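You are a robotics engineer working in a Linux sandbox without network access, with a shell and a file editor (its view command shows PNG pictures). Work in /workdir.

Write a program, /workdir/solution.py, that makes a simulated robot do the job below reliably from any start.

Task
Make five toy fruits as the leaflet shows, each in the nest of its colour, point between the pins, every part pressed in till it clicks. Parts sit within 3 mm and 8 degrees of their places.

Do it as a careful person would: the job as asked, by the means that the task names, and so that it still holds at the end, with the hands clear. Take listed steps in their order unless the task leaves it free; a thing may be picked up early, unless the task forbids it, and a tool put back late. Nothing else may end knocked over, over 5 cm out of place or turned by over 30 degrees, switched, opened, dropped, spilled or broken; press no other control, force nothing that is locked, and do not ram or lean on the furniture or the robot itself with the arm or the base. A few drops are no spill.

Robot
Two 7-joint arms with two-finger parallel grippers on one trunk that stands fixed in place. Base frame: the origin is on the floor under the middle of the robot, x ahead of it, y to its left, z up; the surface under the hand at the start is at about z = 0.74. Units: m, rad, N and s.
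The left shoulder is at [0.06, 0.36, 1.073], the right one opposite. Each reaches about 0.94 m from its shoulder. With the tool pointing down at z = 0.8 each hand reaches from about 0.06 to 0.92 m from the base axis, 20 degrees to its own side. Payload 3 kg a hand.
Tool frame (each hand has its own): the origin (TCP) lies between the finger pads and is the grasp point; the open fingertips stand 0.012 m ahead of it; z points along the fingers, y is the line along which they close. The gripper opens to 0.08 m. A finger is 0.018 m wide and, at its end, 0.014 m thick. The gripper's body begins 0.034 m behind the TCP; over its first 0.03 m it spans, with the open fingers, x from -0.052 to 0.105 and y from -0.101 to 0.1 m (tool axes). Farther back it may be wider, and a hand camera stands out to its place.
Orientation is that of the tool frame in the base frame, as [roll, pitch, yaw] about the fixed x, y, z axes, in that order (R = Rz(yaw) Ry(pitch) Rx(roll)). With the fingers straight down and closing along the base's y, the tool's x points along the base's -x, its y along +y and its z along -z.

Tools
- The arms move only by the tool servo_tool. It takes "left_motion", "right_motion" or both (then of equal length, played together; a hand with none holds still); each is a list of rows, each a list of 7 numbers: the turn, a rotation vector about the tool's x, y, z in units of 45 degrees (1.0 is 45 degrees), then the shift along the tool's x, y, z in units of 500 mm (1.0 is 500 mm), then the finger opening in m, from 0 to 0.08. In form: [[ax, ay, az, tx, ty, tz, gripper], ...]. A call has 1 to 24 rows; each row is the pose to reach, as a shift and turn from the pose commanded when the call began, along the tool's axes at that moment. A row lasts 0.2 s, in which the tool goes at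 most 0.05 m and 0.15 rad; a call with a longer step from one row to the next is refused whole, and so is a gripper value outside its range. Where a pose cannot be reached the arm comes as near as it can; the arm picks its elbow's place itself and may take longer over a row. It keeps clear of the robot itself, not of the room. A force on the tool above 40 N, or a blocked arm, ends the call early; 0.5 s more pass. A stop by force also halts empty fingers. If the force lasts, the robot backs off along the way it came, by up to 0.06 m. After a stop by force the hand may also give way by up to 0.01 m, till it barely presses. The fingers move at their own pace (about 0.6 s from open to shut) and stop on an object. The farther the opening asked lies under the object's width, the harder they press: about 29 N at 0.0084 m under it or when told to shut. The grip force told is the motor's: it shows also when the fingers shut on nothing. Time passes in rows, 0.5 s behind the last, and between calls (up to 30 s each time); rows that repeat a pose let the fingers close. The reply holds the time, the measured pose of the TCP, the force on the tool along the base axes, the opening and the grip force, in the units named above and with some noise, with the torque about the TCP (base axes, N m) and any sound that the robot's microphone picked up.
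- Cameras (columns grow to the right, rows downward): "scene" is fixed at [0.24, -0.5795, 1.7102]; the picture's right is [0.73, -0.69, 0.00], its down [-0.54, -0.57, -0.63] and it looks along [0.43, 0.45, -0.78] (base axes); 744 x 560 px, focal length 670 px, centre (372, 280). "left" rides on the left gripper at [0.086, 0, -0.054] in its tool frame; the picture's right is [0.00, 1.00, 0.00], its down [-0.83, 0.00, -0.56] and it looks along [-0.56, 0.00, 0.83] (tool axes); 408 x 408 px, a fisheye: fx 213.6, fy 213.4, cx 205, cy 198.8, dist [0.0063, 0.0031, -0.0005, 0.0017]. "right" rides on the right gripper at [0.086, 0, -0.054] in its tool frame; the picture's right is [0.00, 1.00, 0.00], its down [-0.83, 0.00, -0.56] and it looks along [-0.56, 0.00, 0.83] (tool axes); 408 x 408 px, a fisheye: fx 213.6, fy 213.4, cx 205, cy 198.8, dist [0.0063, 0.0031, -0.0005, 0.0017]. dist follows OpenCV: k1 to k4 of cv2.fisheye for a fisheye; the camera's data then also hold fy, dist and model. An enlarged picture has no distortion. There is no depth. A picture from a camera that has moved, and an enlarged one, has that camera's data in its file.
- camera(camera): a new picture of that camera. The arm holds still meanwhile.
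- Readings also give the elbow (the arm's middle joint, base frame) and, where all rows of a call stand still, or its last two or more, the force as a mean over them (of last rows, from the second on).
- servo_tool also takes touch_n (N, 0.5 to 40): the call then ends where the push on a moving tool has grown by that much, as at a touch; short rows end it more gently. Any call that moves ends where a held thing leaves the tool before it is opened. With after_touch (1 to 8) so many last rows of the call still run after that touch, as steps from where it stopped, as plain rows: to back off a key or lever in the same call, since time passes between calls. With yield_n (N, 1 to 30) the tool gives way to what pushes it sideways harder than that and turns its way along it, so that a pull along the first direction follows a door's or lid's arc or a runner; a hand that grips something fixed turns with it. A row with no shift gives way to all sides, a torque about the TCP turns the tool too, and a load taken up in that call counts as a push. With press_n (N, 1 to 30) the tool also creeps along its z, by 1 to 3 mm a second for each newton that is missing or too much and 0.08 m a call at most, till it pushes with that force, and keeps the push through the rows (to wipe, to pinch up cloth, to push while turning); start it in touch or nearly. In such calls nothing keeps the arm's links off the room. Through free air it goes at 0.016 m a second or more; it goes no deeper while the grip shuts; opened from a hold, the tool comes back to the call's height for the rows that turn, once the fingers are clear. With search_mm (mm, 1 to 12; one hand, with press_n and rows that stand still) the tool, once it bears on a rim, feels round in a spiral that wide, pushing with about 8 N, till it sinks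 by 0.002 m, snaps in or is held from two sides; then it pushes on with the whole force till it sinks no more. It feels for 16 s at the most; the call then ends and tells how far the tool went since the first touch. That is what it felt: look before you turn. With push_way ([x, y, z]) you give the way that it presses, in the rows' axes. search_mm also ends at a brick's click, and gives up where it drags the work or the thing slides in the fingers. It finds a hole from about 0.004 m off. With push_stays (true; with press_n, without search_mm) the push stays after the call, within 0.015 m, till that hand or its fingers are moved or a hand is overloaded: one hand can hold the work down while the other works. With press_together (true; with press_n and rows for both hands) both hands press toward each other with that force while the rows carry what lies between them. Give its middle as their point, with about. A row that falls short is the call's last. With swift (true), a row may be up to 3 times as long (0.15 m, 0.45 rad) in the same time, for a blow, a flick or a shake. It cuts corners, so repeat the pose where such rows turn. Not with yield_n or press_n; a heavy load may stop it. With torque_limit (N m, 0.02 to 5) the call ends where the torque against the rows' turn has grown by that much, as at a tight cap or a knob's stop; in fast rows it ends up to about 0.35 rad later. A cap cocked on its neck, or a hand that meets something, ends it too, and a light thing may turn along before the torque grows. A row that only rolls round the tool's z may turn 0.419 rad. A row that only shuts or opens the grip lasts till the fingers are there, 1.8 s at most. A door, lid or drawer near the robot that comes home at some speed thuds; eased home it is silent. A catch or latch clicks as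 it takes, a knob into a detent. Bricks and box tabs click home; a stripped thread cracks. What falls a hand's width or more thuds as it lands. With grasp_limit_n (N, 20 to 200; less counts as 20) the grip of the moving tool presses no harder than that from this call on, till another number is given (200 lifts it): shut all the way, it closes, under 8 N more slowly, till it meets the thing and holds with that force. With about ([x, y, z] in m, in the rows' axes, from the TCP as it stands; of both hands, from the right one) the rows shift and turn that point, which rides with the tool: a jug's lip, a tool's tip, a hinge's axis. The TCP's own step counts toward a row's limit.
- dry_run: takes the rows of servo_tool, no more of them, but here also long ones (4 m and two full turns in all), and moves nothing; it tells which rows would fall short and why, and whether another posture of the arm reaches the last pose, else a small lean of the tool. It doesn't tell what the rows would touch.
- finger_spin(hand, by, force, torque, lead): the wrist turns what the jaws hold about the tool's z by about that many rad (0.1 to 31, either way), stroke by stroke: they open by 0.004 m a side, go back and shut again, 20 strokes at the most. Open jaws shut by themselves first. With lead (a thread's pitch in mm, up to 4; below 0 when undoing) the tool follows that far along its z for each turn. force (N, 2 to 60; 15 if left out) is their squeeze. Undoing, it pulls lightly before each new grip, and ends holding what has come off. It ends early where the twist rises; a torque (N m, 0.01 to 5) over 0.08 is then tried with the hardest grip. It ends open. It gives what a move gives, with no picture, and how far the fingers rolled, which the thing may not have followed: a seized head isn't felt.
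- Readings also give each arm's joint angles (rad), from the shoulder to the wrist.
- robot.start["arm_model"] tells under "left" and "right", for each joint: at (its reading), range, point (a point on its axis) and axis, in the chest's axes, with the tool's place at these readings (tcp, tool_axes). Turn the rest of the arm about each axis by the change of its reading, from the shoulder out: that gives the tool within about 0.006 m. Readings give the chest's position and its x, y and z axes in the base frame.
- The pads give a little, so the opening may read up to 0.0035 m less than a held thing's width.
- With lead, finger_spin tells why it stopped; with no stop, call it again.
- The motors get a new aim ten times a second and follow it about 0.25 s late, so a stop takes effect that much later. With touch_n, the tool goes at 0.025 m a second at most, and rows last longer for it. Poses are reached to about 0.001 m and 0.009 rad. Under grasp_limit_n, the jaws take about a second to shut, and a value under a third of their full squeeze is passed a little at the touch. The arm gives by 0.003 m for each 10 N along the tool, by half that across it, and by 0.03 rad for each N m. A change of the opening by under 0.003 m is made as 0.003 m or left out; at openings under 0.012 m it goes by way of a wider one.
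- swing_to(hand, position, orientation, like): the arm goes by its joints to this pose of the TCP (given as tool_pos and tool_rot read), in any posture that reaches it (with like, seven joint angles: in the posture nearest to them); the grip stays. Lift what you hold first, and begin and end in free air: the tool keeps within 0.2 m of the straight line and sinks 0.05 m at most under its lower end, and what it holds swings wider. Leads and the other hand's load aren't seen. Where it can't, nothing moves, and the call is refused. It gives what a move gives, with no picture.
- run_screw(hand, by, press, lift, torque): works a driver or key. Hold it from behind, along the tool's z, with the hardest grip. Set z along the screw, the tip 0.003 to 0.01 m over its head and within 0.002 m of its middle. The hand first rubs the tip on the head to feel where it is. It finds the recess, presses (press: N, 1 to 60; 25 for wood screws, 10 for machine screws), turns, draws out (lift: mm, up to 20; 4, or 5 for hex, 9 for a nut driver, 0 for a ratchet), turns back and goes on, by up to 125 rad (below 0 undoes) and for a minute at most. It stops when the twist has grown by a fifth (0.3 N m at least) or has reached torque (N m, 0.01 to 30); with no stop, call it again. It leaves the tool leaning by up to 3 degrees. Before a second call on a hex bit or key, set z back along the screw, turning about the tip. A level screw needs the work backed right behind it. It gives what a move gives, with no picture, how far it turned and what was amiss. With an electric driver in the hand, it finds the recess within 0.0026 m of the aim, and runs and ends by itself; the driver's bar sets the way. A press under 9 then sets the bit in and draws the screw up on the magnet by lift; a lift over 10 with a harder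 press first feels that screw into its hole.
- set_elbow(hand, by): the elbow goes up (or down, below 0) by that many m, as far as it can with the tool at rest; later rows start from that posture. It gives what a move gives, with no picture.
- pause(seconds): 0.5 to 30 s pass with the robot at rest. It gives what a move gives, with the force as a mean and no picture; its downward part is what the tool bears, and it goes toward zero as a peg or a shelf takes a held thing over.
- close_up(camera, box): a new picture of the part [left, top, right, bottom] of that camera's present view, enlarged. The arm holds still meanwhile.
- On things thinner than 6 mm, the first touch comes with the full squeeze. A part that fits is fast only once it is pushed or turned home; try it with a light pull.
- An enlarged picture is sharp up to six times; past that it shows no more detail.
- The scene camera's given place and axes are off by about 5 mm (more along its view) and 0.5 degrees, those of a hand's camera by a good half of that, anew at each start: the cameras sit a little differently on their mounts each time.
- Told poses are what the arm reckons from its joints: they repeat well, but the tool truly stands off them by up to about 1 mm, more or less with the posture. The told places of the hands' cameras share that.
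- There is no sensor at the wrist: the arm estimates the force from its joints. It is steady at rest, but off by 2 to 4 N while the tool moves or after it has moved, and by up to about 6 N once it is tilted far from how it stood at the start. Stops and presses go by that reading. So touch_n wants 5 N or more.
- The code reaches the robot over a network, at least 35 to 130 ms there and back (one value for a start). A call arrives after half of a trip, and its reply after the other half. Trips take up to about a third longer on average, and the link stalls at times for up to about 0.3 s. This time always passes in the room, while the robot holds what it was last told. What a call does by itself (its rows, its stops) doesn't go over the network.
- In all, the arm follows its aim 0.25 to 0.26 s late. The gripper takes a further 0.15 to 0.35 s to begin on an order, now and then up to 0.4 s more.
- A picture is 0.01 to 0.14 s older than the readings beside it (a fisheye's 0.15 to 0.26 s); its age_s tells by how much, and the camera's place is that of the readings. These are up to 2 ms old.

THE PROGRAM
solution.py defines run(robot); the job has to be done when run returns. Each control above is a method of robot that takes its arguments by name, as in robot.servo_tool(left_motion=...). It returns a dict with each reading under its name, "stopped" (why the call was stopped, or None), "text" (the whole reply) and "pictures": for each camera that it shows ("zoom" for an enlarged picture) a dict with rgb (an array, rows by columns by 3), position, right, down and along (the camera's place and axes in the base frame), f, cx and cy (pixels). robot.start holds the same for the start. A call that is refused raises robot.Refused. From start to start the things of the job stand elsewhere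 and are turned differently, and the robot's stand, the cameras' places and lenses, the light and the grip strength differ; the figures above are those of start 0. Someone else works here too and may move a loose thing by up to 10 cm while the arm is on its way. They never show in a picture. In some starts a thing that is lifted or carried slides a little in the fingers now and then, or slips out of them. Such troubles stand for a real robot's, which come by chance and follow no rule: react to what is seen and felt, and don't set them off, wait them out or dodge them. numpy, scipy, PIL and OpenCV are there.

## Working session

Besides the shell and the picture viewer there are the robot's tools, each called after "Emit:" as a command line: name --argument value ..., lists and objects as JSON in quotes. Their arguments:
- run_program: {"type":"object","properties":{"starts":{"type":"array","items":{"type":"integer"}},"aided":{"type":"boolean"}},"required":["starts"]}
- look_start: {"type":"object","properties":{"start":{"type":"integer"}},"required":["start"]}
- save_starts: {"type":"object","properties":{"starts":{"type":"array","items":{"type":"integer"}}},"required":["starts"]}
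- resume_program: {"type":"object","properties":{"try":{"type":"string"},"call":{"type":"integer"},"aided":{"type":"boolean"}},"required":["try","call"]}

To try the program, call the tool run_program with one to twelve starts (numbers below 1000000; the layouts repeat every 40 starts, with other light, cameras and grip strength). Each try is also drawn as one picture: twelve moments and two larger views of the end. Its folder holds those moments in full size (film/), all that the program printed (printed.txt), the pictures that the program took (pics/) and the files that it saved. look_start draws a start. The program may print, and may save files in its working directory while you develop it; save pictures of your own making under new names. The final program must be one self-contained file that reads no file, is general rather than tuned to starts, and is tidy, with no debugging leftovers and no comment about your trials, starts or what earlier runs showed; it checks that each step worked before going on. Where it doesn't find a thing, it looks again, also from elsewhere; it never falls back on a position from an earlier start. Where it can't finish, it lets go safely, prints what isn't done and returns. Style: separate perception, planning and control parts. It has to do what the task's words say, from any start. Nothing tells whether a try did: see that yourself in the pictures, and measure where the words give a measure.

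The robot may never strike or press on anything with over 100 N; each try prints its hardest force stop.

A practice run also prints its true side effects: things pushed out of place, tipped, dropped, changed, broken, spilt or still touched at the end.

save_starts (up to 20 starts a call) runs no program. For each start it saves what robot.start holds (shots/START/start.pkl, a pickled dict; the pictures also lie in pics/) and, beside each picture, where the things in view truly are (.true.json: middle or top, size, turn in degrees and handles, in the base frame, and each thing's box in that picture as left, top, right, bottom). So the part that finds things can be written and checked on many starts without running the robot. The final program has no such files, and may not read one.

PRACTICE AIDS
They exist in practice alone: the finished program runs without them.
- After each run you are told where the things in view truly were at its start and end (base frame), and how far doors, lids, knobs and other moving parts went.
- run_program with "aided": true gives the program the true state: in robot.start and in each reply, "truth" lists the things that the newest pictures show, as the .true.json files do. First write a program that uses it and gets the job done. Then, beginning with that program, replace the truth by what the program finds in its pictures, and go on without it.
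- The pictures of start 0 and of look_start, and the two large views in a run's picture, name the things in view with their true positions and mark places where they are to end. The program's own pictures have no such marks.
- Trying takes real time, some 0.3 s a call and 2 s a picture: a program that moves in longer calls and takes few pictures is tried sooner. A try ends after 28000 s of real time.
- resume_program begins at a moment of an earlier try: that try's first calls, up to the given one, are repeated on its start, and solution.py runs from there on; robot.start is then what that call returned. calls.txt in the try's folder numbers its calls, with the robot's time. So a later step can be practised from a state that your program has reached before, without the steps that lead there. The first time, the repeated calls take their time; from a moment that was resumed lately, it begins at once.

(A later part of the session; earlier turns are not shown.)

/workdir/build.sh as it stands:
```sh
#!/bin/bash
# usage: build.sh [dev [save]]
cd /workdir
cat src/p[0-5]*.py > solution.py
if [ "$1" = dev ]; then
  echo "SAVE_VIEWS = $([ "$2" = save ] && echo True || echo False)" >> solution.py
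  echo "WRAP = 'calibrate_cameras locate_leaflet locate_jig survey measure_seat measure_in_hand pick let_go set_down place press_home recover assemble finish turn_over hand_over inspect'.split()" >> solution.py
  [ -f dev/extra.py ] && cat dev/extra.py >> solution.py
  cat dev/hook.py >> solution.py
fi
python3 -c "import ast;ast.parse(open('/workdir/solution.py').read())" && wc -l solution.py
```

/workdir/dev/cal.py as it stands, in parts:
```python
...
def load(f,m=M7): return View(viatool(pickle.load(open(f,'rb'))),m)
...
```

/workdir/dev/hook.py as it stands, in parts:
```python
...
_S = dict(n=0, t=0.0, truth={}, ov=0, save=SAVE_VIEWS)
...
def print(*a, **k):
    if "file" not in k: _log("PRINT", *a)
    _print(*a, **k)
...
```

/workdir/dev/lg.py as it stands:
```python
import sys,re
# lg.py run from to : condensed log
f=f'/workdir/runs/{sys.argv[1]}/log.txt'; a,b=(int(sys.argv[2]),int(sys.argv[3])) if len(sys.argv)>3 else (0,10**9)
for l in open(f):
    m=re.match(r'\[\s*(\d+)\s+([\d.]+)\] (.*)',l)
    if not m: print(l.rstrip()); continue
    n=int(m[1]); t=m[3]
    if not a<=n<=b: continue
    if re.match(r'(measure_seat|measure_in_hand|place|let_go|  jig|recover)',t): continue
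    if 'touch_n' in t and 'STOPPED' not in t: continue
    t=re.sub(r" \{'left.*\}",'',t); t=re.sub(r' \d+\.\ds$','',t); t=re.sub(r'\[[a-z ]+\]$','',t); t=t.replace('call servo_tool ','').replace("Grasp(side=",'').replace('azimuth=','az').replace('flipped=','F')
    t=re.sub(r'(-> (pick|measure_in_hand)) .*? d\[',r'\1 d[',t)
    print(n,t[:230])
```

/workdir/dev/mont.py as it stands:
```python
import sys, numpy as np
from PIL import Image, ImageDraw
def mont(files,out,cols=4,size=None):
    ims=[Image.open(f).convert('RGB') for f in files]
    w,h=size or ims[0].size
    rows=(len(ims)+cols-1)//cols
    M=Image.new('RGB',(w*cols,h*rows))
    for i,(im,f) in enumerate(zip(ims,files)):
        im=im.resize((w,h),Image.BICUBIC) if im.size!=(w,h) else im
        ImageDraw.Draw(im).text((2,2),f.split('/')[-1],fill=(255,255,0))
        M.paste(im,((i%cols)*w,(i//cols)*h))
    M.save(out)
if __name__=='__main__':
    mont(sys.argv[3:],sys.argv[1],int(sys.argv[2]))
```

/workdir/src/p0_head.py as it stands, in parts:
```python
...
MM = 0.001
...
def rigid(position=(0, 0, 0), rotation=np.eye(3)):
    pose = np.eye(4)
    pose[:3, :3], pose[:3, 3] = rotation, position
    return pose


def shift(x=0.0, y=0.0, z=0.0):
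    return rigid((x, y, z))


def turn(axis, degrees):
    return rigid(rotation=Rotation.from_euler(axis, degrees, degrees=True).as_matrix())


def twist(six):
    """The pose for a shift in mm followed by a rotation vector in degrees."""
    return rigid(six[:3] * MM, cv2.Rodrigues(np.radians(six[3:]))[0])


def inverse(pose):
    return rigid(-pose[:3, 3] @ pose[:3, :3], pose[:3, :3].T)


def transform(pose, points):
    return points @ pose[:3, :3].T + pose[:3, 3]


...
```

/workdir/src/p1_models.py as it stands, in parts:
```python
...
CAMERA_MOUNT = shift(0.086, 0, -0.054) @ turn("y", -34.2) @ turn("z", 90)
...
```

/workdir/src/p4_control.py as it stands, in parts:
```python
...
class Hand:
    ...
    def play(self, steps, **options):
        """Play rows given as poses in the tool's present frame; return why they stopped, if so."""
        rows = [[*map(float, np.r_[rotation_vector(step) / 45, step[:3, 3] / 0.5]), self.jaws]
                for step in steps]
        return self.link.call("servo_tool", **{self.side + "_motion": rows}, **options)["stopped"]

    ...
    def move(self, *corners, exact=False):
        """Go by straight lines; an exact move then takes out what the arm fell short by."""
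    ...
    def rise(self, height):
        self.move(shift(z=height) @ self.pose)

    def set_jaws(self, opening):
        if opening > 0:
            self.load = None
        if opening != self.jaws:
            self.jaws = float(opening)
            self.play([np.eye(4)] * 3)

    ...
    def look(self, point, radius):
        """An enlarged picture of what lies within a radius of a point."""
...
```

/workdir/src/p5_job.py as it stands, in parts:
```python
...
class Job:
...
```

View /tmp/m.png

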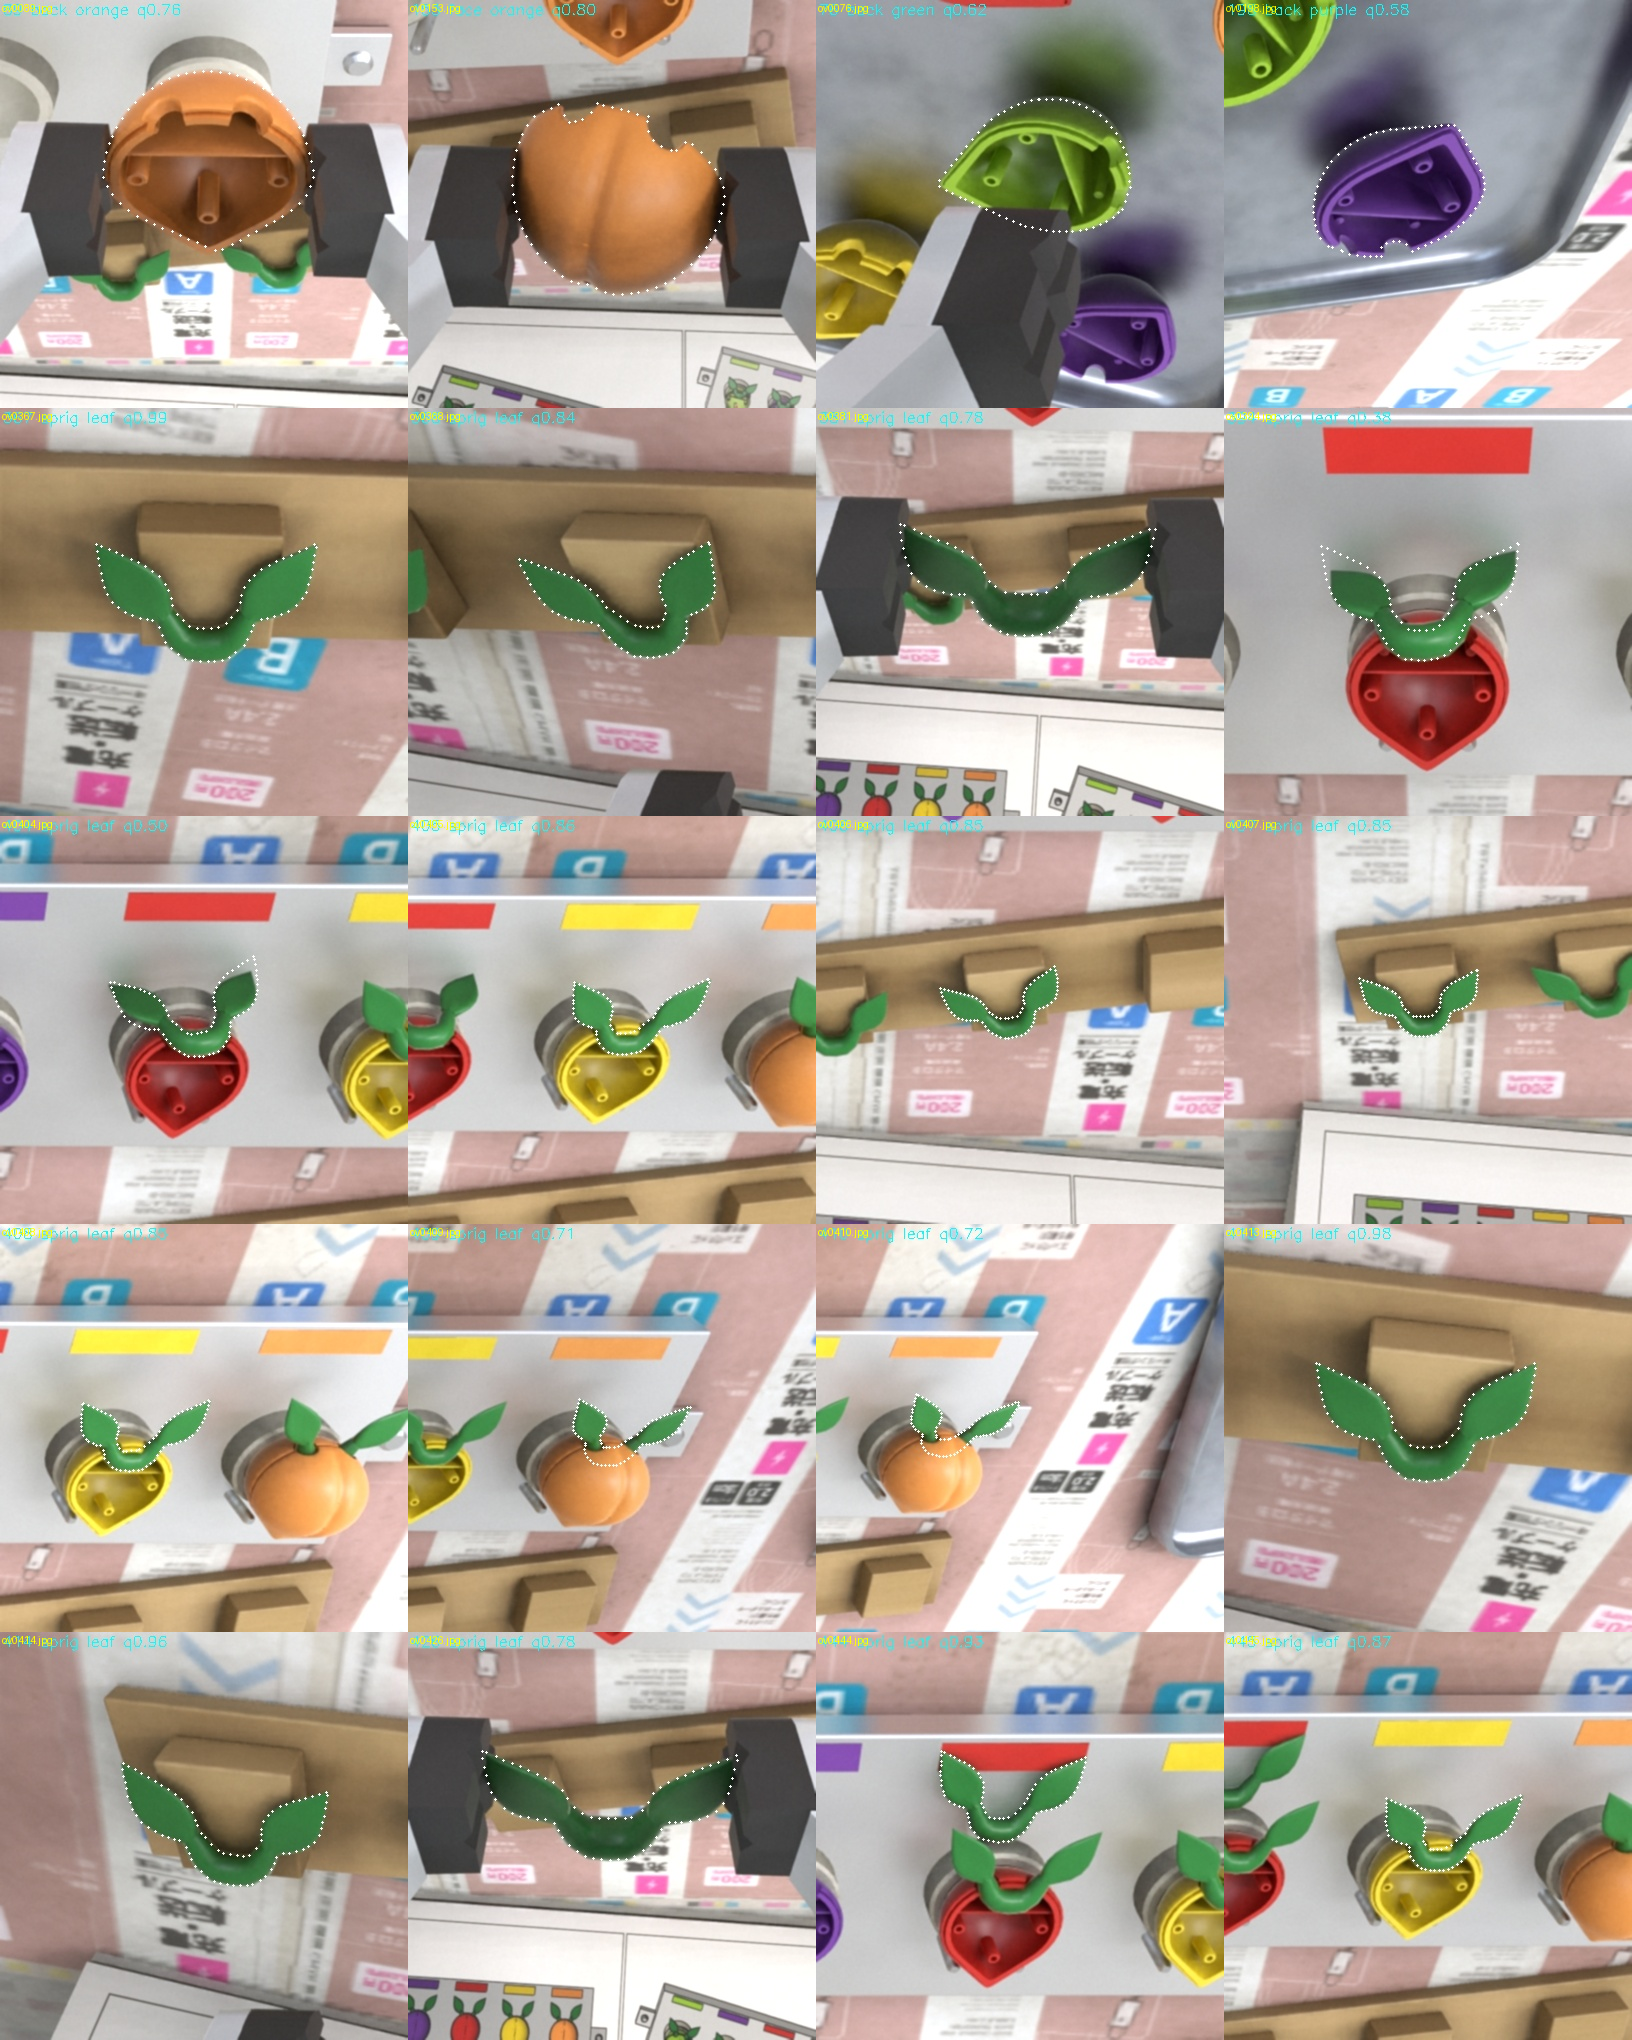

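```bash
cd /workdir && for r in 1 2 3 4 5; do echo == $r; python3 dev/lg.py 014_start$r | awk '/-> pick/{p=$0} /find/{f=$0} /measure_in_hand/{print p; print "     " f; print "     " $0} /PRINT|STOPPED/{print} /press_n/&&!/snap/{print}' | python3 -c "
import sys,re,numpy as np
from scipy.spatial.transform import Rotation as R
L=sys.stdin.read().splitlines(); i=0; last=''
P=lambda l:[np.array(x.split(),float) for x in re.findall(r'[dr]\[(.*?)\]',l)]
while i<len(L):
    if '-> pick' in L[i]:
        a,b=P(L[i]),P(L[i+2]); e=(R.from_rotvec(b[1],degrees=True)*R.from_rotvec(a[1],degrees=True).inv()).as_rotvec(degrees=True)
        print(re.sub(r'\(.*?\) h\S+ l\S+','',L[i+1].strip()),' slide',(b[0]-a[0]).round(1),e.round(0)); i+=3
    else:
        if L[i][4:]!=last: print(L[i][:150])
        last=L[i][4:]; i+=1
"; done
```

```text
== 1
91   find back orange q0.80  ERR [ 1.5 -1.2  7.9] yaw 1.0  slide [-1.3 -0.4  1. ] [ 3.  3. -1.]
114   find sprig leaf q0.79  ERR [-0.6 -0.7  0.8] yaw -0.9  slide [ 0.3  0.  -0.5] [ 1. -0. -0.]
148   find face orange q0.70  ERR [ 1.1 -1.2 -8.4] yaw -0.8  slide [-0.5  0.   0.8] [-0. -0.  0.]
175   find back yellow q0.90  ERR [0.8 0.1 6.2] yaw -0.5  slide [-0.4  0.1  0.8] [-0. -1.  0.]
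200   find back red q0.94  ERR [ 1.  -0.4  8.2] yaw -0.3  slide [ 0.5  0.  -0.6] [ 1. -1.  0.]
229   find back purple q0.84  ERR [ 0.7 -0.6  7.8] yaw 0.0  slide [-0.3 -0.5  0.1] [-0. -1. -1.]
234    {'press_n': 14}  [] [-6.0, -0.2, 14.2] [0.6776, -0.2461, 0.7764] 0.0328
235    {'press_n': 19}  [] [-8.3, -0.7, 19.0] [0.6776, -0.2461, 0.7764] 0.0328
242 PRINT purple fruit: the purple back shell lies askew
258   find back purple q0.87  ERR [ 1.4 -0.6  7.3] yaw -0.3  slide [-0.1 -0.5  0.2] [-0. -2.  0.]
280   find back green q0.93  ERR [ 1.6 -0.9  7.7] yaw 0.2  slide [-0.7  0.1  0.3] [ 0.  0. -0.]
305   find sprig leaf q0.84  ERR [ 0.4 -0.5  0.4] yaw 0.2  slide [ 0.9  0.6 -0.3] [-0. -1. -1.]
342   find sprig leaf q0.77  ERR [ 0.1 -0.8  0.3] yaw -0.5  slide [ 0.5  0.4 -0.3] [ 0. -0.  1.]
376   find sprig leaf q0.78  ERR [ 0.5 -1.1  0.7] yaw -0.5  slide [-0.5  0.1 -0.3] [ 1. -0.  2.]
410   find sprig leaf q0.81  ERR [ 0.4 -0.6  0.4] yaw -1.3  slide [ 0.2 -0.1 -0.3] [ 1. -1.  1.]
448   find face yellow q0.83  ERR [ 0.7 -0.8 -9.1] yaw 0.2  slide [-0.2  0.   0.9] [ 0.  0. -0.]
469   find face red q0.69  ERR [ 1.5 -0.8 -8.5] yaw -0.2  slide [-0.3 -0.4  0.7] [ 2. -0.  1.]
474    {'press_n': 14}  [] [-7.4, 1.7, 13.7] [0.6762, -0.1851, 0.7834] 0.0328
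475    {'press_n': 19}  [] [-10.1, 1.2, 19.6] [0.6763, -0.185, 0.7833] 0.0328
507   find face purple q0.80  ERR [ 0.6 -0.6 -8.2] yaw -0.5  slide [-0.1 -0.3 -0.9] [ 0. -0. -0.]
512    {'press_n': 14}  [] [-7.5, 1.3, 14.2] [0.6763, -0.2469, 0.7833] 0.0328
513    {'press_n': 19}  [] [-9.6, 0.9, 18.4] [0.6763, -0.2469, 0.7833] 0.0328
544   find face green q0.87  ERR [ 0.3 -1.  -7.9] yaw 0.1  slide [-0.7  0.2  0.8] [ 0. -1. -1.]
553 PRINT All five fruits are made.
== 2
93   find back orange q0.87  ERR [ 0.  -0.8  7. ] yaw -0.6  slide [-0.4  0.2  0.3] [ 0. -1.  0.]
114   find sprig leaf q0.67  ERR [-0.3 -0.2 -0.2] yaw 0.1  slide [-0.2  0.6 -0.2] [-0. -0.  1.]
156   find face orange q0.77  ERR [ 0.2 -0.3 -8.8] yaw -0.4  slide [-0.5 -0.4  1.3] [-0.  0.  0.]
185   find back yellow q0.79  ERR [ 0.9 -0.4  6.8] yaw 1.4  slide [0.3 0.2 0. ] [ 0.  2. -1.]
210   find back red q0.86  ERR [-0.   0.2  7.4] yaw 0.6  slide [ 0.  -0.2  0.3] [-0. -2. -0.]
237    {'touch_n': 6} STOPPED stopped in row 3 (left hand): the force on the tool changed by as much as was asked; the commanded pose now lies on the 
259   find back purple q0.83  ERR [0.4 0.3 7.3] yaw 0.1  slide [ 0.5  0.2 -0.6] [ 0. -0.  0.]
286    {'touch_n': 6} STOPPED stopped in row 3 (left hand): the force on the tool changed by as much as was asked; the commanded pose now lies on the 
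306    {} STOPPED stopped in row 12 (right hand): the held thing left the tool; the commanded pose is now the measured one [] [-0.1, 0.7, 1.1] [0.6276
306 PRINT green fruit: the green back shell slipped out of the fingers
316 PRINT green fruit: neither hand can take the green back shell
331   find sprig leaf q0.67  ERR [0.5 0.4 0.1] yaw -0.6  slide [-0.3  0.2  1.3] [-0.  7.  0.]
344 PRINT yellow fruit: the sprig is not where it was
384 PRINT yellow fruit: the sprig has shifted in the fingers
385    {} STOPPED stopped in row 11 (right hand): the held thing left the tool; the commanded pose is now the measured one [] [1.1, 0.8, 0.7] [0.529, 
385 PRINT Not done: the right arm stopped: stopped in row 11 (right hand): the held thing left the tool; the commanded pose is now the measured one
== 3
115   find back orange q0.75  ERR [-0.2  0.1  8.5] yaw -0.5  slide [ 0.2  0.2 -0.2] [-1.  4. -0.]
143   find sprig leaf q0.79  ERR [-0.1 -0.2 -0.5] yaw -0.5  slide [-0.1  0.3 -0.3] [0. 0. 1.]
181   find face orange q0.78  ERR [ 0.5 -0.  -8.8] yaw -0.0  slide [-0.5  0.7  1.4] [-0. -1.  0.]
208   find back yellow q0.90  ERR [1.  0.3 7.1] yaw -0.4  slide [-0.6  0.  -0.5] [-1. -0.  0.]
236   find back red q0.85  ERR [ 0.3 -0.   7.6] yaw -0.6  slide [1.  0.6 0.9] [-0. -1.  1.]
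264    {'touch_n': 6} STOPPED stopped in row 3 (left hand): the force on the tool changed by as much as was asked; the commanded pose now lies on the 
285   find back purple q0.90  ERR [ 1.3 -0.9  8.2] yaw 0.1  slide [-0.1 -0.2 -0.2] [0. 0. 0.]
311 PRINT green fruit: the green back shell has shifted in the fingers
314    {'touch_n': 6} STOPPED stopped in row 3 (right hand): the force on the tool changed by as much as was asked; the commanded pose now lies on the
404   find back green q0.87  ERR [ 0.4 -0.6  7.7] yaw -0.6  slide [-0.5 -0.2  0. ] [-0.  0.  0.]
429   find sprig leaf q0.73  ERR [-0.2 -0.4  0.3] yaw -0.7  slide [-0.2 -0.1 -0.1] [ 0. -0. -0.]
466   find sprig leaf q0.73  ERR [ 0.2  0.3 -0.4] yaw -0.8  slide [-0.3  0.  -0.1] [-1. -1. -1.]
504   find sprig leaf q0.74  ERR [-0.3  0.2 -0.4] yaw -0.5  slide [-0.2 -0.1 -0.1] [-0. -1. -1.]
540   find sprig leaf q0.76  ERR [ 0.5  0.1 -0.1] yaw -0.8  slide [-0.6  0.3  0.1] [ 1. -0.  2.]
575 PRINT yellow fruit: no face for the yellow fruit was found
737   find face red q0.79  ERR [ 0.5  0.3 -8.9] yaw -0.0  slide [-0.4  0.4  0.4] [-0. -1.  0.]
742    {'press_n': 14}  [] [-7.2, -1.1, 15.0] [0.6758, -0.1843, 0.7828] 0.033
762   find face purple q0.72  ERR [ 0.6 -0.6 -8.6] yaw 0.1  slide [ 0.7 -0.3 -0.1] [ 1.  0. -0.]
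767    {'press_n': 14}  [] [-3.3, 1.7, 15.6] [0.6764, -0.2467, 0.7828] 0.033
768    {'press_n': 19}  [] [-5.0, 1.2, 19.8] [0.6765, -0.2467, 0.7828] 0.033
792 PRINT green fruit: no face for the green fruit was found
857 PRINT Not done: yellow face, green face
== 4
83   find back orange q0.89  ERR [ 1.1 -0.9  8.6] yaw 0.0  slide [-0.4  0.2  0.5] [-0. -1. -0.]
111   find sprig leaf q0.79  ERR [ 0.2  0.2 -0.1] yaw -0.3  slide [-0.1  0.3  0.1] [0. 0. 0.]
149   find face orange q0.73  ERR [ 1.4  0.2 -9.1] yaw 0.3  slide [-0.9  0.2  1.6] [0. 0. 0.]
178   find back yellow q0.84  ERR [ 0.6 -0.7  8.3] yaw -0.1  slide [-0.5 -0.2  0.9] [ 0. -1. -0.]
205   find back red q0.90  ERR [ 1.3 -0.5  7.3] yaw -0.5  slide [0.2 0.1 0.7] [-0. -2. -0.]
233   find back purple q0.80  ERR [0.7 0.1 8.7] yaw -0.3  slide [-0.4  0.2  0.3] [-0. -1. -0.]
262   find back green q0.64  ERR [-2.3  0.6  6.9] yaw -1.7  slide [-2.6  0.   2.6] [-1. -1.  1.]
267    {'press_n': 14}  [] [-10.5, 0.9, 14.1] [0.6789, -0.2596, 0.7787] 0.0324
268    {'press_n': 19}  [] [-13.4, 0.4, 20.7] [0.6786, -0.2594, 0.7776] 0.0326
277 PRINT green fruit: the green back shell lies askew
289   find back green q0.85  ERR [ 1.  -0.3  7.4] yaw -0.1  slide [-0.9 -0.1  0.7] [ 0. -0.  0.]
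310   find sprig leaf q0.80  ERR [ 0.8 -0.1  0.5] yaw -0.5  slide [-0.3  0.  -0.1] [ 0. -0.  1.]
346   find sprig leaf q0.77  ERR [ 0.2 -0.1 -0.2] yaw -0.4  slide [-0.2  0.3 -0.4] [0. 0. 1.]
383   find sprig leaf q0.72  ERR [-0.2  0.3 -0.2] yaw -0.3  slide [ 0.  -0.3  0.2] [-0.  0. -0.]
416   find sprig leaf q0.76  ERR [ 0.9  0.3 -0.1] yaw -0.7  slide [-0.7 -0.4  0.3] [ 1.  4. -0.]
429 PRINT green fruit: the sprig is not where it was
443 PRINT green fruit: no sprig for the green fruit was found
531 PRINT yellow fruit: the yellow face shell has shifted in the fingers
533    {'touch_n': 6} STOPPED stopped in row 2 (right hand): the force on the tool changed by as much as was asked; the commanded pose now lies on the
572   find face yellow q0.76  ERR [ 0.   0.  -7.9] yaw -0.6  slide [-0.1 -0.1  0.2] [1. 1. 0.]
599   find face red q0.73  ERR [ 0.7  0.1 -8.7] yaw -0.2  slide [-0.7 -0.3  0.9] [1. 0. 0.]
624   find face purple q0.75  ERR [ 1.4 -0.  -9. ] yaw -0.7  slide [-0.1 -0.2  0. ] [0. 0. 0.]
629    {'press_n': 14}  [] [-4.3, -0.3, 14.1] [0.6763, -0.1962, 0.7832] 0.0328
630    {'press_n': 19}  [] [-4.5, -0.3, 19.5] [0.6763, -0.1962, 0.7832] 0.0328
637 PRINT purple fruit: the purple face shell is not where it was
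670 PRINT purple fruit: the purple face shell lies askew
673 PRINT purple fruit: the purple face shell is not where it was
741 PRINT purple fruit: no face for the purple fruit was found
1009 PRINT purple fruit: no face for the purple fruit was found
1010 PRINT Not done: purple face, green sprig, green face
== 5
83   find back orange q0.90  ERR [ 1.1 -0.2  7.4] yaw 0.0  slide [-0.2  0.3  0.3] [ 0. -0.  0.]
106   find sprig leaf q0.73  ERR [ 0.4 -0.5 -0.2] yaw -0.5  slide [-0.9 -0.4  0.8] [-1. -0.  5.]
148   find face orange q0.81  ERR [ 1.4 -0.2 -9.3] yaw 0.2  slide [-0.7  0.3  1.1] [-0. -1. -0.]
172   find back yellow q0.86  ERR [ 1.  -0.2  6.9] yaw 0.2  slide [-0.6  0.   0.2] [-0. -0.  0.]
199   find back red q0.87  ERR [1.1 0.1 7.6] yaw 0.0  slide [ 0.2 -0.1  0.4] [ 0. -2.  0.]
226   find back purple q0.89  ERR [1.  0.5 7.4] yaw 0.4  slide [-1.1 -0.1  2.1] [ 6. -0.  8.]
247   find back green q0.88  ERR [ 1.4 -0.   7.6] yaw -0.2  slide [-2.3  0.1  0.6] [-0. -1. -9.]
272   find sprig leaf q0.82  ERR [ 0.4 -0.2 -0.6] yaw 0.4  slide [0.  0.3 0.2] [-0. -0. -0.]
307   find sprig leaf q0.82  ERR [ 1.1 -0.2 -0.2] yaw 0.1  slide [-0.9  0.4  0.6] [-0. -0.  1.]
343   find sprig leaf q0.82  ERR [ 0.5  0.2 -0.7] yaw 0.4  slide [ 0.3 -0.5  0.4] [-1. -0. -0.]
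380   find sprig leaf q0.85  ERR [-0.   0.2 -0.4] yaw 0.0  slide [-0.3  0.1 -0.4] [-0. -1.  0.]
417   find face yellow q0.85  ERR [ 1.  -0.6 -8.9] yaw 0.1  slide [-0.7  0.2  1.3] [ 0. -0. -0.]
442   find face red q0.76  ERR [ 1.7 -0.6 -9.8] yaw 0.2  slide [-0.8  0.3  0.6] [ 1. -1.  0.]
447    {'press_n': 14}  [] [-3.3, -1.5, 14.2] [0.6756, -0.1346, 0.7831] 0.0326
448    {'press_n': 19}  [] [-5.4, -2.4, 18.4] [0.6759, -0.1345, 0.783] 0.0326
479   find face purple q0.86  ERR [ 1.6 -0.3 -9.4] yaw -0.4  slide [-0.3  0.1 -0.4] [ 1. -0.  0.]
484    {'press_n': 14}  [] [-4.9, -1.4, 13.9] [0.6761, -0.1963, 0.7829] 0.0326
485    {'press_n': 19}  [] [-7.0, -1.7, 18.6] [0.6762, -0.1963, 0.7827] 0.0326
513   find face green q0.78  ERR [ 1.5 -0.2 -9.5] yaw -0.1  slide [ 0.  -0.1  0.8] [ 0. -1. -0.]
522 PRINT All five fruits are made.
```

```bash
cd /workdir && python3 dev/lg.py 014_start4 404 445; python3 dev/lg.py 014_start4 620 680 | grep -v "find \(sprig\)"; echo; python3 dev/lg.py 014_start2 290 386 | uniq -f1 | grep -v "neither\|None"; cd runs/014_start4;  python3 ../../dev/mont.py /tmp/m.png 4 ov0416.jpg ov0429.jpg ov0262.jpg ov0531.jpg ov0624.jpg ov0637.jpg ov0670.jpg ov0673.jpg ../014_start2/ov0331.jpg ../014_start2/ov0344.jpg ../014_start2/ov0384.jpg ../014_start3/ov0311.jpg
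```

```text
413   -> pick d[-10.3   0.1   7.7] r[ -0.3 179.8  -0.1]
415   -> measure_seat (655.7,-258.1,771.5) h-0.4 l0.1 
416   find sprig leaf q0.76 (685.5,-259.7,819.8) h0.3 l4.2 ERR [ 0.9  0.3 -0.1] yaw -0.7 
416   -> measure_in_hand d[-11.   -0.3   8. ] r[   0.1 -176.1   -1.1]
425 press_home sprig green
428   -> measure_seat (655.8,-258.2,771.4) h-0.4 l0.1 
429   find sprig leaf q0.00 (655.7,-258.1,771.5) h-0.4 l0.1 ERR [-28.9  10.9 -51.5] yaw -3.4 
429 PRINT green fruit: the sprig is not where it was
430 survey ['leaf']
439   find sprig leaf q0.91 (654.8,-196.8,772.3) h-0.9 l1.6 ERR [-0.8 -0.8  1.3] yaw 0.1 
440   find sprig leaf q0.94 (655.0,-135.1,772.1) h0.3 l1.4 ERR [-0.6 -1.1  1.1] yaw 0.3 
441   find sprig leaf q0.90 (656.3,-71.6,769.7) h0.7 l1.1 ERR [ 0.7  0.3 -1.3] yaw -0.3 
442   find sprig leaf q0.70 (656.9,-8.5,769.0) h0.9 l0.5 ERR [ 1.3  1.5 -2. ] yaw -0.1 
443   find sprig leaf q0.71 (658.3,-5.8,766.3) h1.2 l1.1 ERR [ 2.7  4.2 -4.7] yaw 0.2 
443 PRINT green fruit: no sprig for the green fruit was found
443 survey ['leaf']
620   -> pick d[ 0.7  0.1 11. ] r[  -0.  -179.6    0.3]
623   -> measure_seat (675.3,-196.3,771.7) h0.2 l0.0 
624   find face purple q0.75 (674.8,-196.1,818.0) h0.3 l0.4 ERR [ 1.4 -0.  -9. ] yaw -0.7 
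624   -> measure_in_hand d[ 0.6 -0.1 11. ] r[   0.2 -179.6   -0.3]
629    {'press_n': 14}  [] [-4.3, -0.3, 14.1] [0.6763, -0.1962, 0.7832] 0.0328
630    {'press_n': 19}  [] [-4.5, -0.3, 19.5] [0.6763, -0.1962, 0.7832] 0.0328
633 press_home purple face shell purple
636   -> measure_seat (675.3,-196.3,771.7) h0.2 l0.0 
637   find face purple q0.60 (673.7,-195.9,774.0) h-14.4 l2.6 ERR [-0.8 -0.8 -6.9] yaw -15.4 
637 PRINT purple fruit: the purple face shell is not where it was
638 survey ['purple']
647   find face purple q0.69 (674.0,-197.0,773.9) h0.9 l5.3 ERR [-0.4 -1.  -7.1] yaw -0.1 
666   find face purple q0.73 (674.2,-195.3,774.2) h0.6 l19.8 ERR [-0.2  0.7 -6.7] yaw -0.4 
666 press_home purple face shell purple
669   -> measure_seat (675.3,-196.3,771.7) h0.2 l0.0 
670   find face purple q0.71 (673.3,-196.2,774.4) h0.3 l18.5 ERR [-1.1 -0.2 -6.4] yaw -0.7 
670 PRINT purple fruit: the purple face shell lies askew
671 PLAN purple face shell at (673.3,-196.2,774.4) h0.3 l18.5: 'right', az18, pitch=-10, FFalse) final=True cost 40 goal (675.3,-196.3,771.7) h0.2 l0.0
671 pick right purple face shell right
673   find face purple q0.61 (673.0,-196.3,774.1) h-3.2 l17.6 ERR [-1.5 -0.5 -6.4] yaw -4.2 
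673 PRINT purple fruit: the purple face shell is not where it was
674 survey ['purple']

291 pick right green back shell right
295   find back green q0.89 (530.4,16.2,756.3) h-0.1 l0.4 ERR [-0.   0.2  8.4] yaw -0.1 
305   -> pick d[0.2 0.1 7. ] r[  0.2 179.9  -0.6]
306    {} STOPPED stopped in row 12 (right hand): the held thing left the tool; the commanded pose is now the measured one [] [-0.1, 0.7, 1.1] [0.6276, -0.2528, 0.83] 0.0
306 PRINT green fruit: the green back shell slipped out of the fingers
306 survey ['green']
315   find face green q0.86 (647.5,-492.7,760.3) h9.9 l1.4 ERR [ 0.   0.9 -7.8] yaw -0.1 
316   find face green q0.97 (572.7,-167.6,738.3) h-8.5 l2.9 ERR [ 1.3  0.9 -9.8] yaw 179.5 
316 assemble sprig yellow
316 PLAN sprig at (772.9,-34.4,757.8) h-0.6 l5.9: 'right', az0, pitch=0, FFalse) final=True cost 3 goal (654.7,-72.1,770.6) h0.3 l0.0
316 pick right sprig right
319   find sprig leaf q0.99 (773.0,-33.9,758.1) h-0.7 l6.3 ERR [0.4 0.1 0.1] yaw 0.3 
320   find sprig leaf q0.91 (780.0,-96.9,757.7) h8.1 l6.4 ERR [ 0.4 -0.  -0.4] yaw 0.1 
328   -> pick d[-9.9  0.2  7.2] r[  0.1 179.7  -0.1]
330   -> measure_seat (655.6,-71.7,770.9) h-0.4 l0.1 
331   find sprig leaf q0.67 (685.1,-71.6,819.0) h0.4 l6.8 ERR [0.5 0.4 0.1] yaw -0.6 
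331   -> measure_in_hand d[-10.2   0.4   8.5] r[   0.2 -173.2    0.4]
340 press_home sprig yellow
343   -> measure_seat (655.4,-71.7,771.0) h-0.5 l0.1 
344   find sprig leaf q0.00 (655.6,-71.7,770.9) h-0.4 l0.1 ERR [-29.  -10.7 -50.1] yaw 1.6 
344 PRINT yellow fruit: the sprig is not where it was
345 survey ['leaf']
354   find sprig leaf q0.85 (780.4,-95.8,757.6) h7.6 l6.1 ERR [ 0.8  1.2 -0.5] yaw -0.4 
355   find sprig leaf q0.84 (786.7,-158.5,758.2) h13.9 l6.0 ERR [0.1 0.3 0.2] yaw -0.1 
356   find sprig leaf q0.85 (792.5,-219.0,758.7) h2.9 l6.0 ERR [-0.1 -0.1  0.7] yaw -0.1 
357   find sprig leaf q0.68 (657.9,-4.3,765.7) h-0.1 l0.9 ERR [ 2.3  5.7 -5.3] yaw 0.9 
367   find sprig leaf q0.73 (654.4,-9.4,772.4) h-0.2 l0.6 ERR [-1.2  0.6  1.4] yaw 0.8 
367 PLAN sprig at (780.4,-95.8,757.6) h7.6 l6.1: 'right', az0, pitch=0, FFalse) final=True cost 7 goal (655.4,-71.7,771.0) h-0.5 l0.1
368 pick right sprig right
372   find sprig leaf q0.98 (779.9,-96.8,758.0) h8.1 l5.9 ERR [ 0.3  0.1 -0. ] yaw 0.1 
373   find sprig leaf q0.85 (787.5,-159.8,757.2) h14.2 l6.3 ERR [ 0.9 -0.9 -0.8] yaw 0.2 
381   -> pick d[-10.1  -0.1   7.2] r[  -0.  -180.    -0.3]
383   -> measure_seat (655.4,-71.9,770.9) h-0.5 l0.2 
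384   find sprig leaf q0.49 (686.2,-72.9,822.9) h-4.4 l7.1 ERR [-0.4  0.1 -0. ] yaw -0.4 
384 PRINT yellow fruit: the sprig has shifted in the fingers
384 set_down right sprig  
385    {} STOPPED stopped in row 11 (right hand): the held thing left the tool; the commanded pose is now the measured one [] [1.1, 0.8, 0.7] [0.529, 0.0159, 0.7828] 0.0281
385 PRINT Not done: the right arm stopped: stopped in row 11 (right hand): the held thing left the tool; the commanded pose is now the measured one
385 finish
386 Traceback (most recent call last):
  File "solution.py", line 1364, in run
    _run(robot)
  File "solution.py", line 1268, in run
    job.finish()
  File "solution.py", line 1355, in g
    r = f(self, *a, **k)
  File "solution.py", line 1250, in finish
    self.park(hand)
  File "solution.py", line 975, in park
    self.travel(hand, home)
    ~~~~~~~~~~~^^^^^^^^^^^^
  File "solution.py", line 970, in travel
    hand.move(*route(hand.arm, hand.pose, goal, hand.opening, obstacles), exact=exact)
    ~~~~~~~~~^^^^^^^^^^^^^^^^^^^^^^^^^^^^^^^^^^^^^^^^^^^^^^^^^^^^^^^^^^^^^^^^^^^^^^^^^
  File "solution.py", line 893, in move
    self.follow([pose for start, end in legs for pose in self.arm.between(start, end)])
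    ~~~~~~~~~~~^^^^^^^^^^^^^^^^^^^^^^^^^^^^^^^^^^^^^^^^^^^^^^^^^^^^^^^^^^^^^^^^^^^^^^^^
  File "solution.py", line 886, in follow
    raise Trouble(f"the {self.load} slipped out of the fingers")
<run_path>.Trouble: the sprig slipped out of the fingers

386 END cpu 29.449302416
```

View /tmp/m.png

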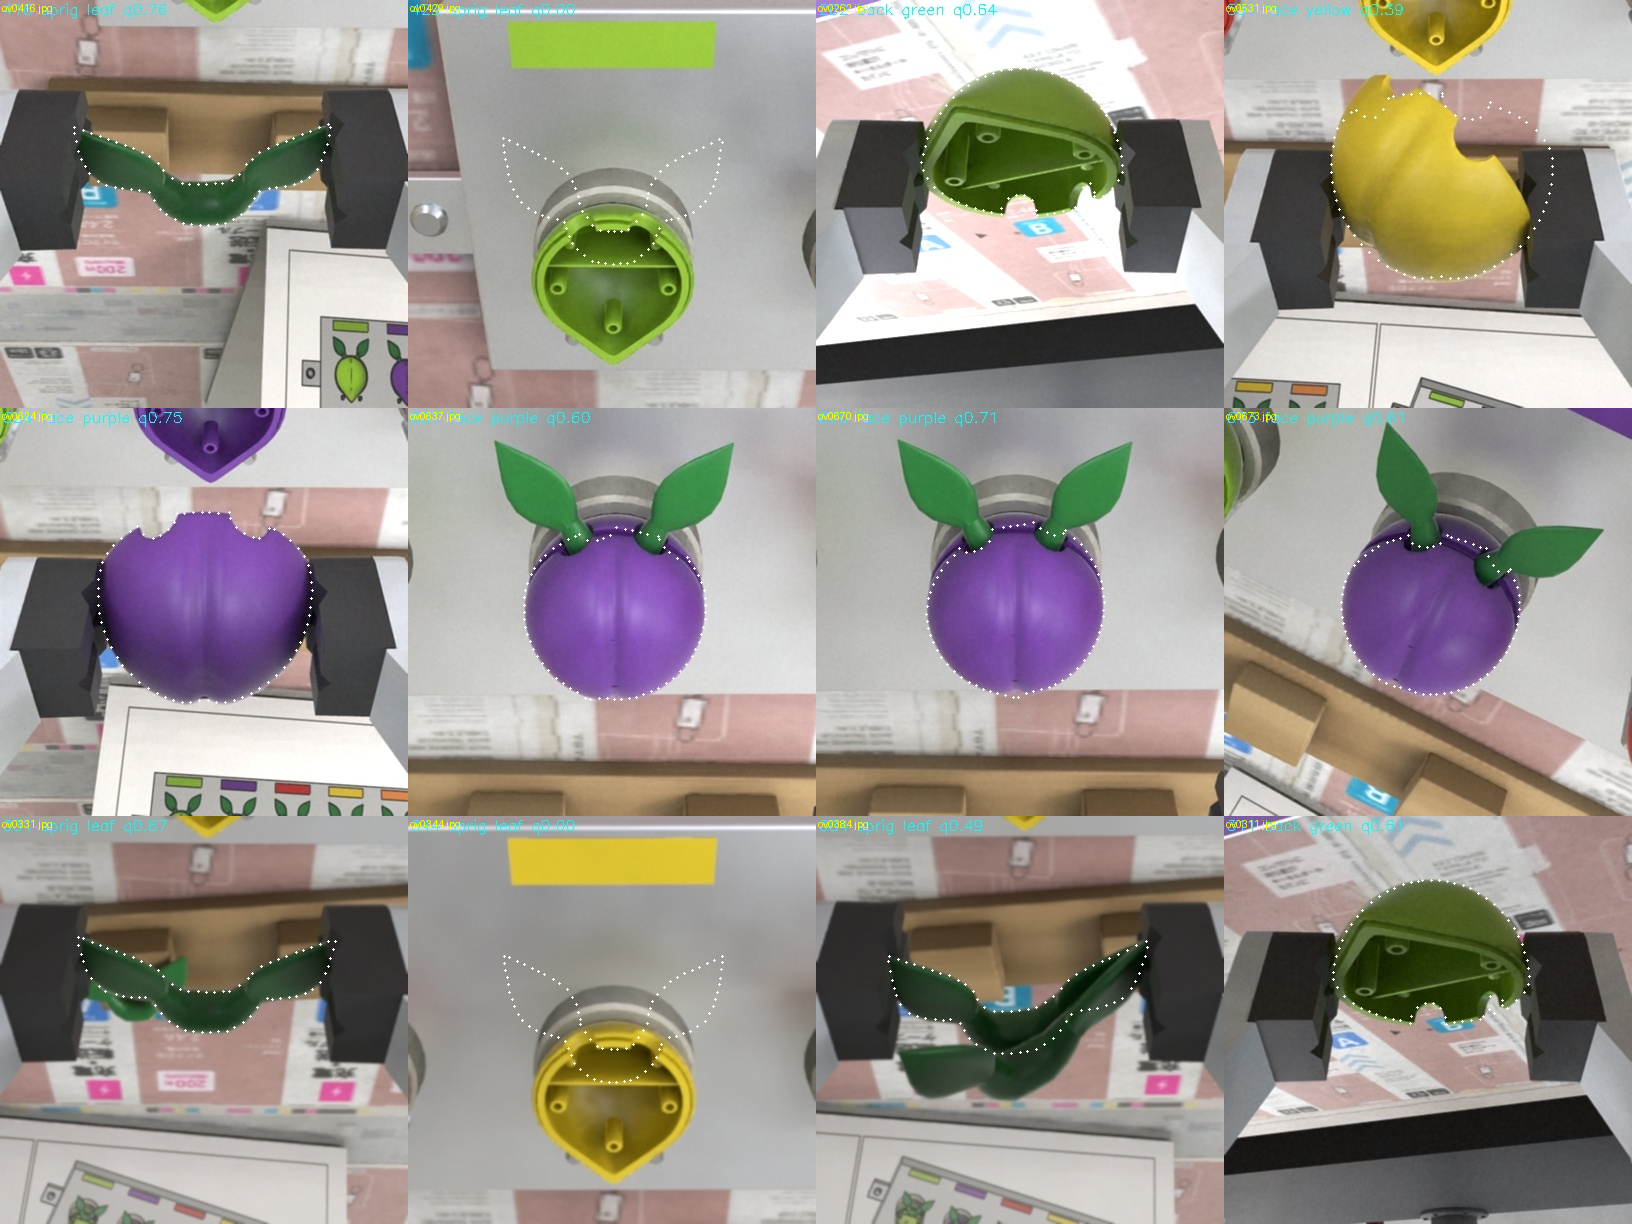

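```bash
cd /workdir && for r in 013_start7 014_start{0,1,2,3,4,5}; do echo $r; grep -A1 "find sprig" runs/$r/log.txt | grep -B0 "measure_in_hand" | sed -E 's/.*\[ *([0-9]+) .*l[0-9.]+ (d\[.*)/\1 \2/' | cut -c1-110; done; sed -n 328,346p runs/014_start2/calls.txt; ls runs/014_start2/pics | sed -n '1,5p'
```

```text
013_start7
106 d[-10.6   0.2   7.3] r[ -0.7 180.    1. ] {'left': 0.0429, 'right': 0.0388}
--
280 d[-11.5  -0.1   7.1] r[ -0.3 179.3  -1.2] {'left': 0.0429, 'right': 0.0388}
--
313 d[-10.6  -0.7   7. ] r[ -6.9 179.7   2.8] {'left': 0.0429, 'right': 0.0388}
014_start0
112 d[-10.5   0.2   8.2] r[  -1.2 -175.9    0.3] {'left': 0.08, 'right': 0.0386}
--
343 d[-9.9 -0.1  6.9] r[   1.1 -179.9    0.1] {'left': 0.04, 'right': 0.0386}
--
381 d[-10.1  -0.3   7.6] r[ -1.8 179.2   0.2] {'left': 0.04, 'right': 0.0386}
--
426 d[-10.    0.1   6.2] r[  -0.1 -179.8    1.5] {'left': 0.04, 'right': 0.0386}
014_start1
114 d[-9.6  0.2  6.9] r[  0.7 179.6   0.5] {'left': 0.0799, 'right': 0.0385}
--
305 d[-9.3  0.1  7.2] r[  1.  178.9  -0.6] {'left': 0.04, 'right': 0.0385}
--
342 d[-9.2 -0.2  7.1] r[ -1.6 179.9   0.2] {'left': 0.04, 'right': 0.0385}
--
376 d[-10.8  -0.4   7.8] r[ -3.4 179.9   1.1] {'left': 0.04, 'right': 0.0385}
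--
410 d[-10.1  -0.1   7.3] r[ -2.1 178.9   0.7] {'left': 0.04, 'right': 0.0385}
014_start2
114 d[-10.5  -0.3   7.4] r[ -1.6 179.9  -0.2] {'left': 0.0386, 'right': 0.08}
--
331 d[-10.2   0.4   8.5] r[   0.2 -173.2    0.4] {'left': 0.0402, 'right': 0.0378}
014_start3
143 d[-10.   -0.1   6.9] r[   1.8 -179.7   -0.3] {'left': 0.0398, 'right': 0.0388}
--
429 d[-10.5   0.3   7.4] r[  1.1 179.2  -0.3] {'left': 0.08, 'right': 0.0386}
--
466 d[-10.2   0.4   7.4] r[  1.8 179.5  -1.2] {'left': 0.08, 'right': 0.0386}
--
504 d[-10.2   0.2   7.1] r[  0.7 179.7   0.5] {'left': 0.08, 'right': 0.0388}
--
540 d[-10.6  -0.5   7.3] r[ -4.  179.2   0.8] {'left': 0.08, 'right': 0.0386}
014_start4
111 d[-10.4  -0.1   7.8] r[ -0.9 179.8   0.1] {'left': 0.0398, 'right': 0.0382}
--
310 d[-10.4   0.    7.4] r[ -0.8 179.6   0.4] {'left': 0.0396, 'right': 0.0384}
--
346 d[-10.2  -0.2   7.5] r[ -2.1 179.8   0.7] {'left': 0.0396, 'right': 0.0384}
--
383 d[-9.6  0.1  7.5] r[  -0.7 -179.6    1. ] {'left': 0.0396, 'right': 0.0384}
--
416 d[-11.   -0.3   8. ] r[   0.1 -176.1   -1.1] {'left': 0.0396, 'right': 0.038}
014_start5
106 d[-11.7  -1.1   8.2] r[   8.8 -179.7    1. ] {'left': 0.0799, 'right': 0.0377}
--
272 d[-10.2   0.1   8. ] r[  0.6 179.5  -0.6] {'left': 0.0799, 'right': 0.0377}
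--
307 d[-11.3  -0.2   8.4] r[ -1.  179.3  -0.7] {'left': 0.0799, 'right': 0.0377}
--
343 d[-9.6  0.1  7.9] r[  1.2 179.9  -0.7] {'left': 0.0799, 'right': 0.0381}
--
380 d[-10.3  -0.    7.7] r[ -0.4 179.5  -0.3] {'left': 0.0799, 'right': 0.0377}
328 443.2 s servo_tool
329 445.6 s servo_tool
330 445.7 s close_up
331 445.9 s close_up
332 447.6 s servo_tool
333 448.8 s servo_tool
334 450.0 s servo_tool
335 451.2 s servo_tool
336 452.4 s servo_tool
337 453.6 s servo_tool
338 454.8 s servo_tool
339 456.2 s servo_tool
340 457.6 s servo_tool
341 458.9 s servo_tool
342 460.8 s servo_tool
343 460.8 s close_up
344 461.0 s close_up
345 462.2 s servo_tool
346 463.8 s servo_tool
000_left.json
000_left.png
000_right.json
000_right.png
000_scene.json
```

```bash
cd /workdir && cat > dev/x_common.py <<'EOF'

# ---- experiment helpers (dev only) ----
import pickle
class Proxy:
    def __init__(self, robot, number):
        self._r = robot
        self.start = dict(pickle.load(open(f'/workdir/shots/{number}/start.pkl', 'rb')))
        self.start.update({k: v for k, v in robot.start.items() if k not in ('pictures',)})
        if 'left_tool_pos' not in robot.start:
            self.start.update({k: v for k, v in robot.pause(seconds=0.5).items() if k != 'pictures'})
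    def __getattr__(self, name):
        return getattr(self._r, name)
def snap(hand, name, point=None, radius=0.035):
    v = hand.look(transform(hand.pose, np.array([0, 0, 0.008])) if point is None else point, radius)
    im = np.clip(255 * (v.image / 255) ** 0.7, 0, 255).astype(np.uint8)
    cv2.putText(im, f'{name} {hand.opening*1e3:.1f}', (2, 30), 0, 0.6, (255, 0, 0), 2)
    cv2.imwrite(f's{_S["n"]:04d}.jpg', im[..., ::-1])
    return v
EOF
cat dev/x_common.py > dev/extra.py; cat >> dev/extra.py <<'EOF'
def run(robot):
    job = Job(Proxy(robot, 2)); hand = job.hands['right']; hand.jaws = 0.0
    hand.mount = CAMERA_MOUNT @ twist(np.array([1.8, 0, -3.3, 0, -0.2, -0.1]))
    snap(hand, 'held', radius=0.025)
    seat = rigid([.6556, -.0717, .7709]) @ turn('z', -0.4); inh = twist(np.array([-10.2, 0.4, 8.5, 0.2, -173.2, 0.4]))
    tool = seat @ inverse(inh)
    hand.move(shift(z=0.03) @ tool); hand.move(shift(z=6 * MM) @ tool, exact=True); hand.move(shift(z=1.5 * MM) @ tool, exact=True)
    snap(hand, 'low')
    hand.set_jaws(0.045); snap(hand, 'open')
    hand.rise(0.02); snap(hand, 'up')
    snap(hand, 'tipL', transform(hand.pose, np.array([0.004, -0.022, 0.008])), 0.008)
    snap(hand, 'tipR', transform(hand.pose, np.array([0.004, 0.022, 0.008])), 0.008)
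    hand.set_jaws(0.08); snap(hand, 'wide', radius=0.05)
    hand.move(hand.pose @ turn('x', 30)); snap(hand, 'roll', radius=0.05)
    hand.move(hand.pose @ turn('x', -60)); snap(hand, 'roll', radius=0.05)
    hand.move(hand.pose @ turn('x', 30))
    hand.play([shift(y=0.04), shift(y=-0.04), shift(y=0.04), shift(y=-0.04), shift(), shift()], swift=True); snap(hand, 'shake', radius=0.05)
EOF
./build.sh dev
```

```text
1403 solution.py
```

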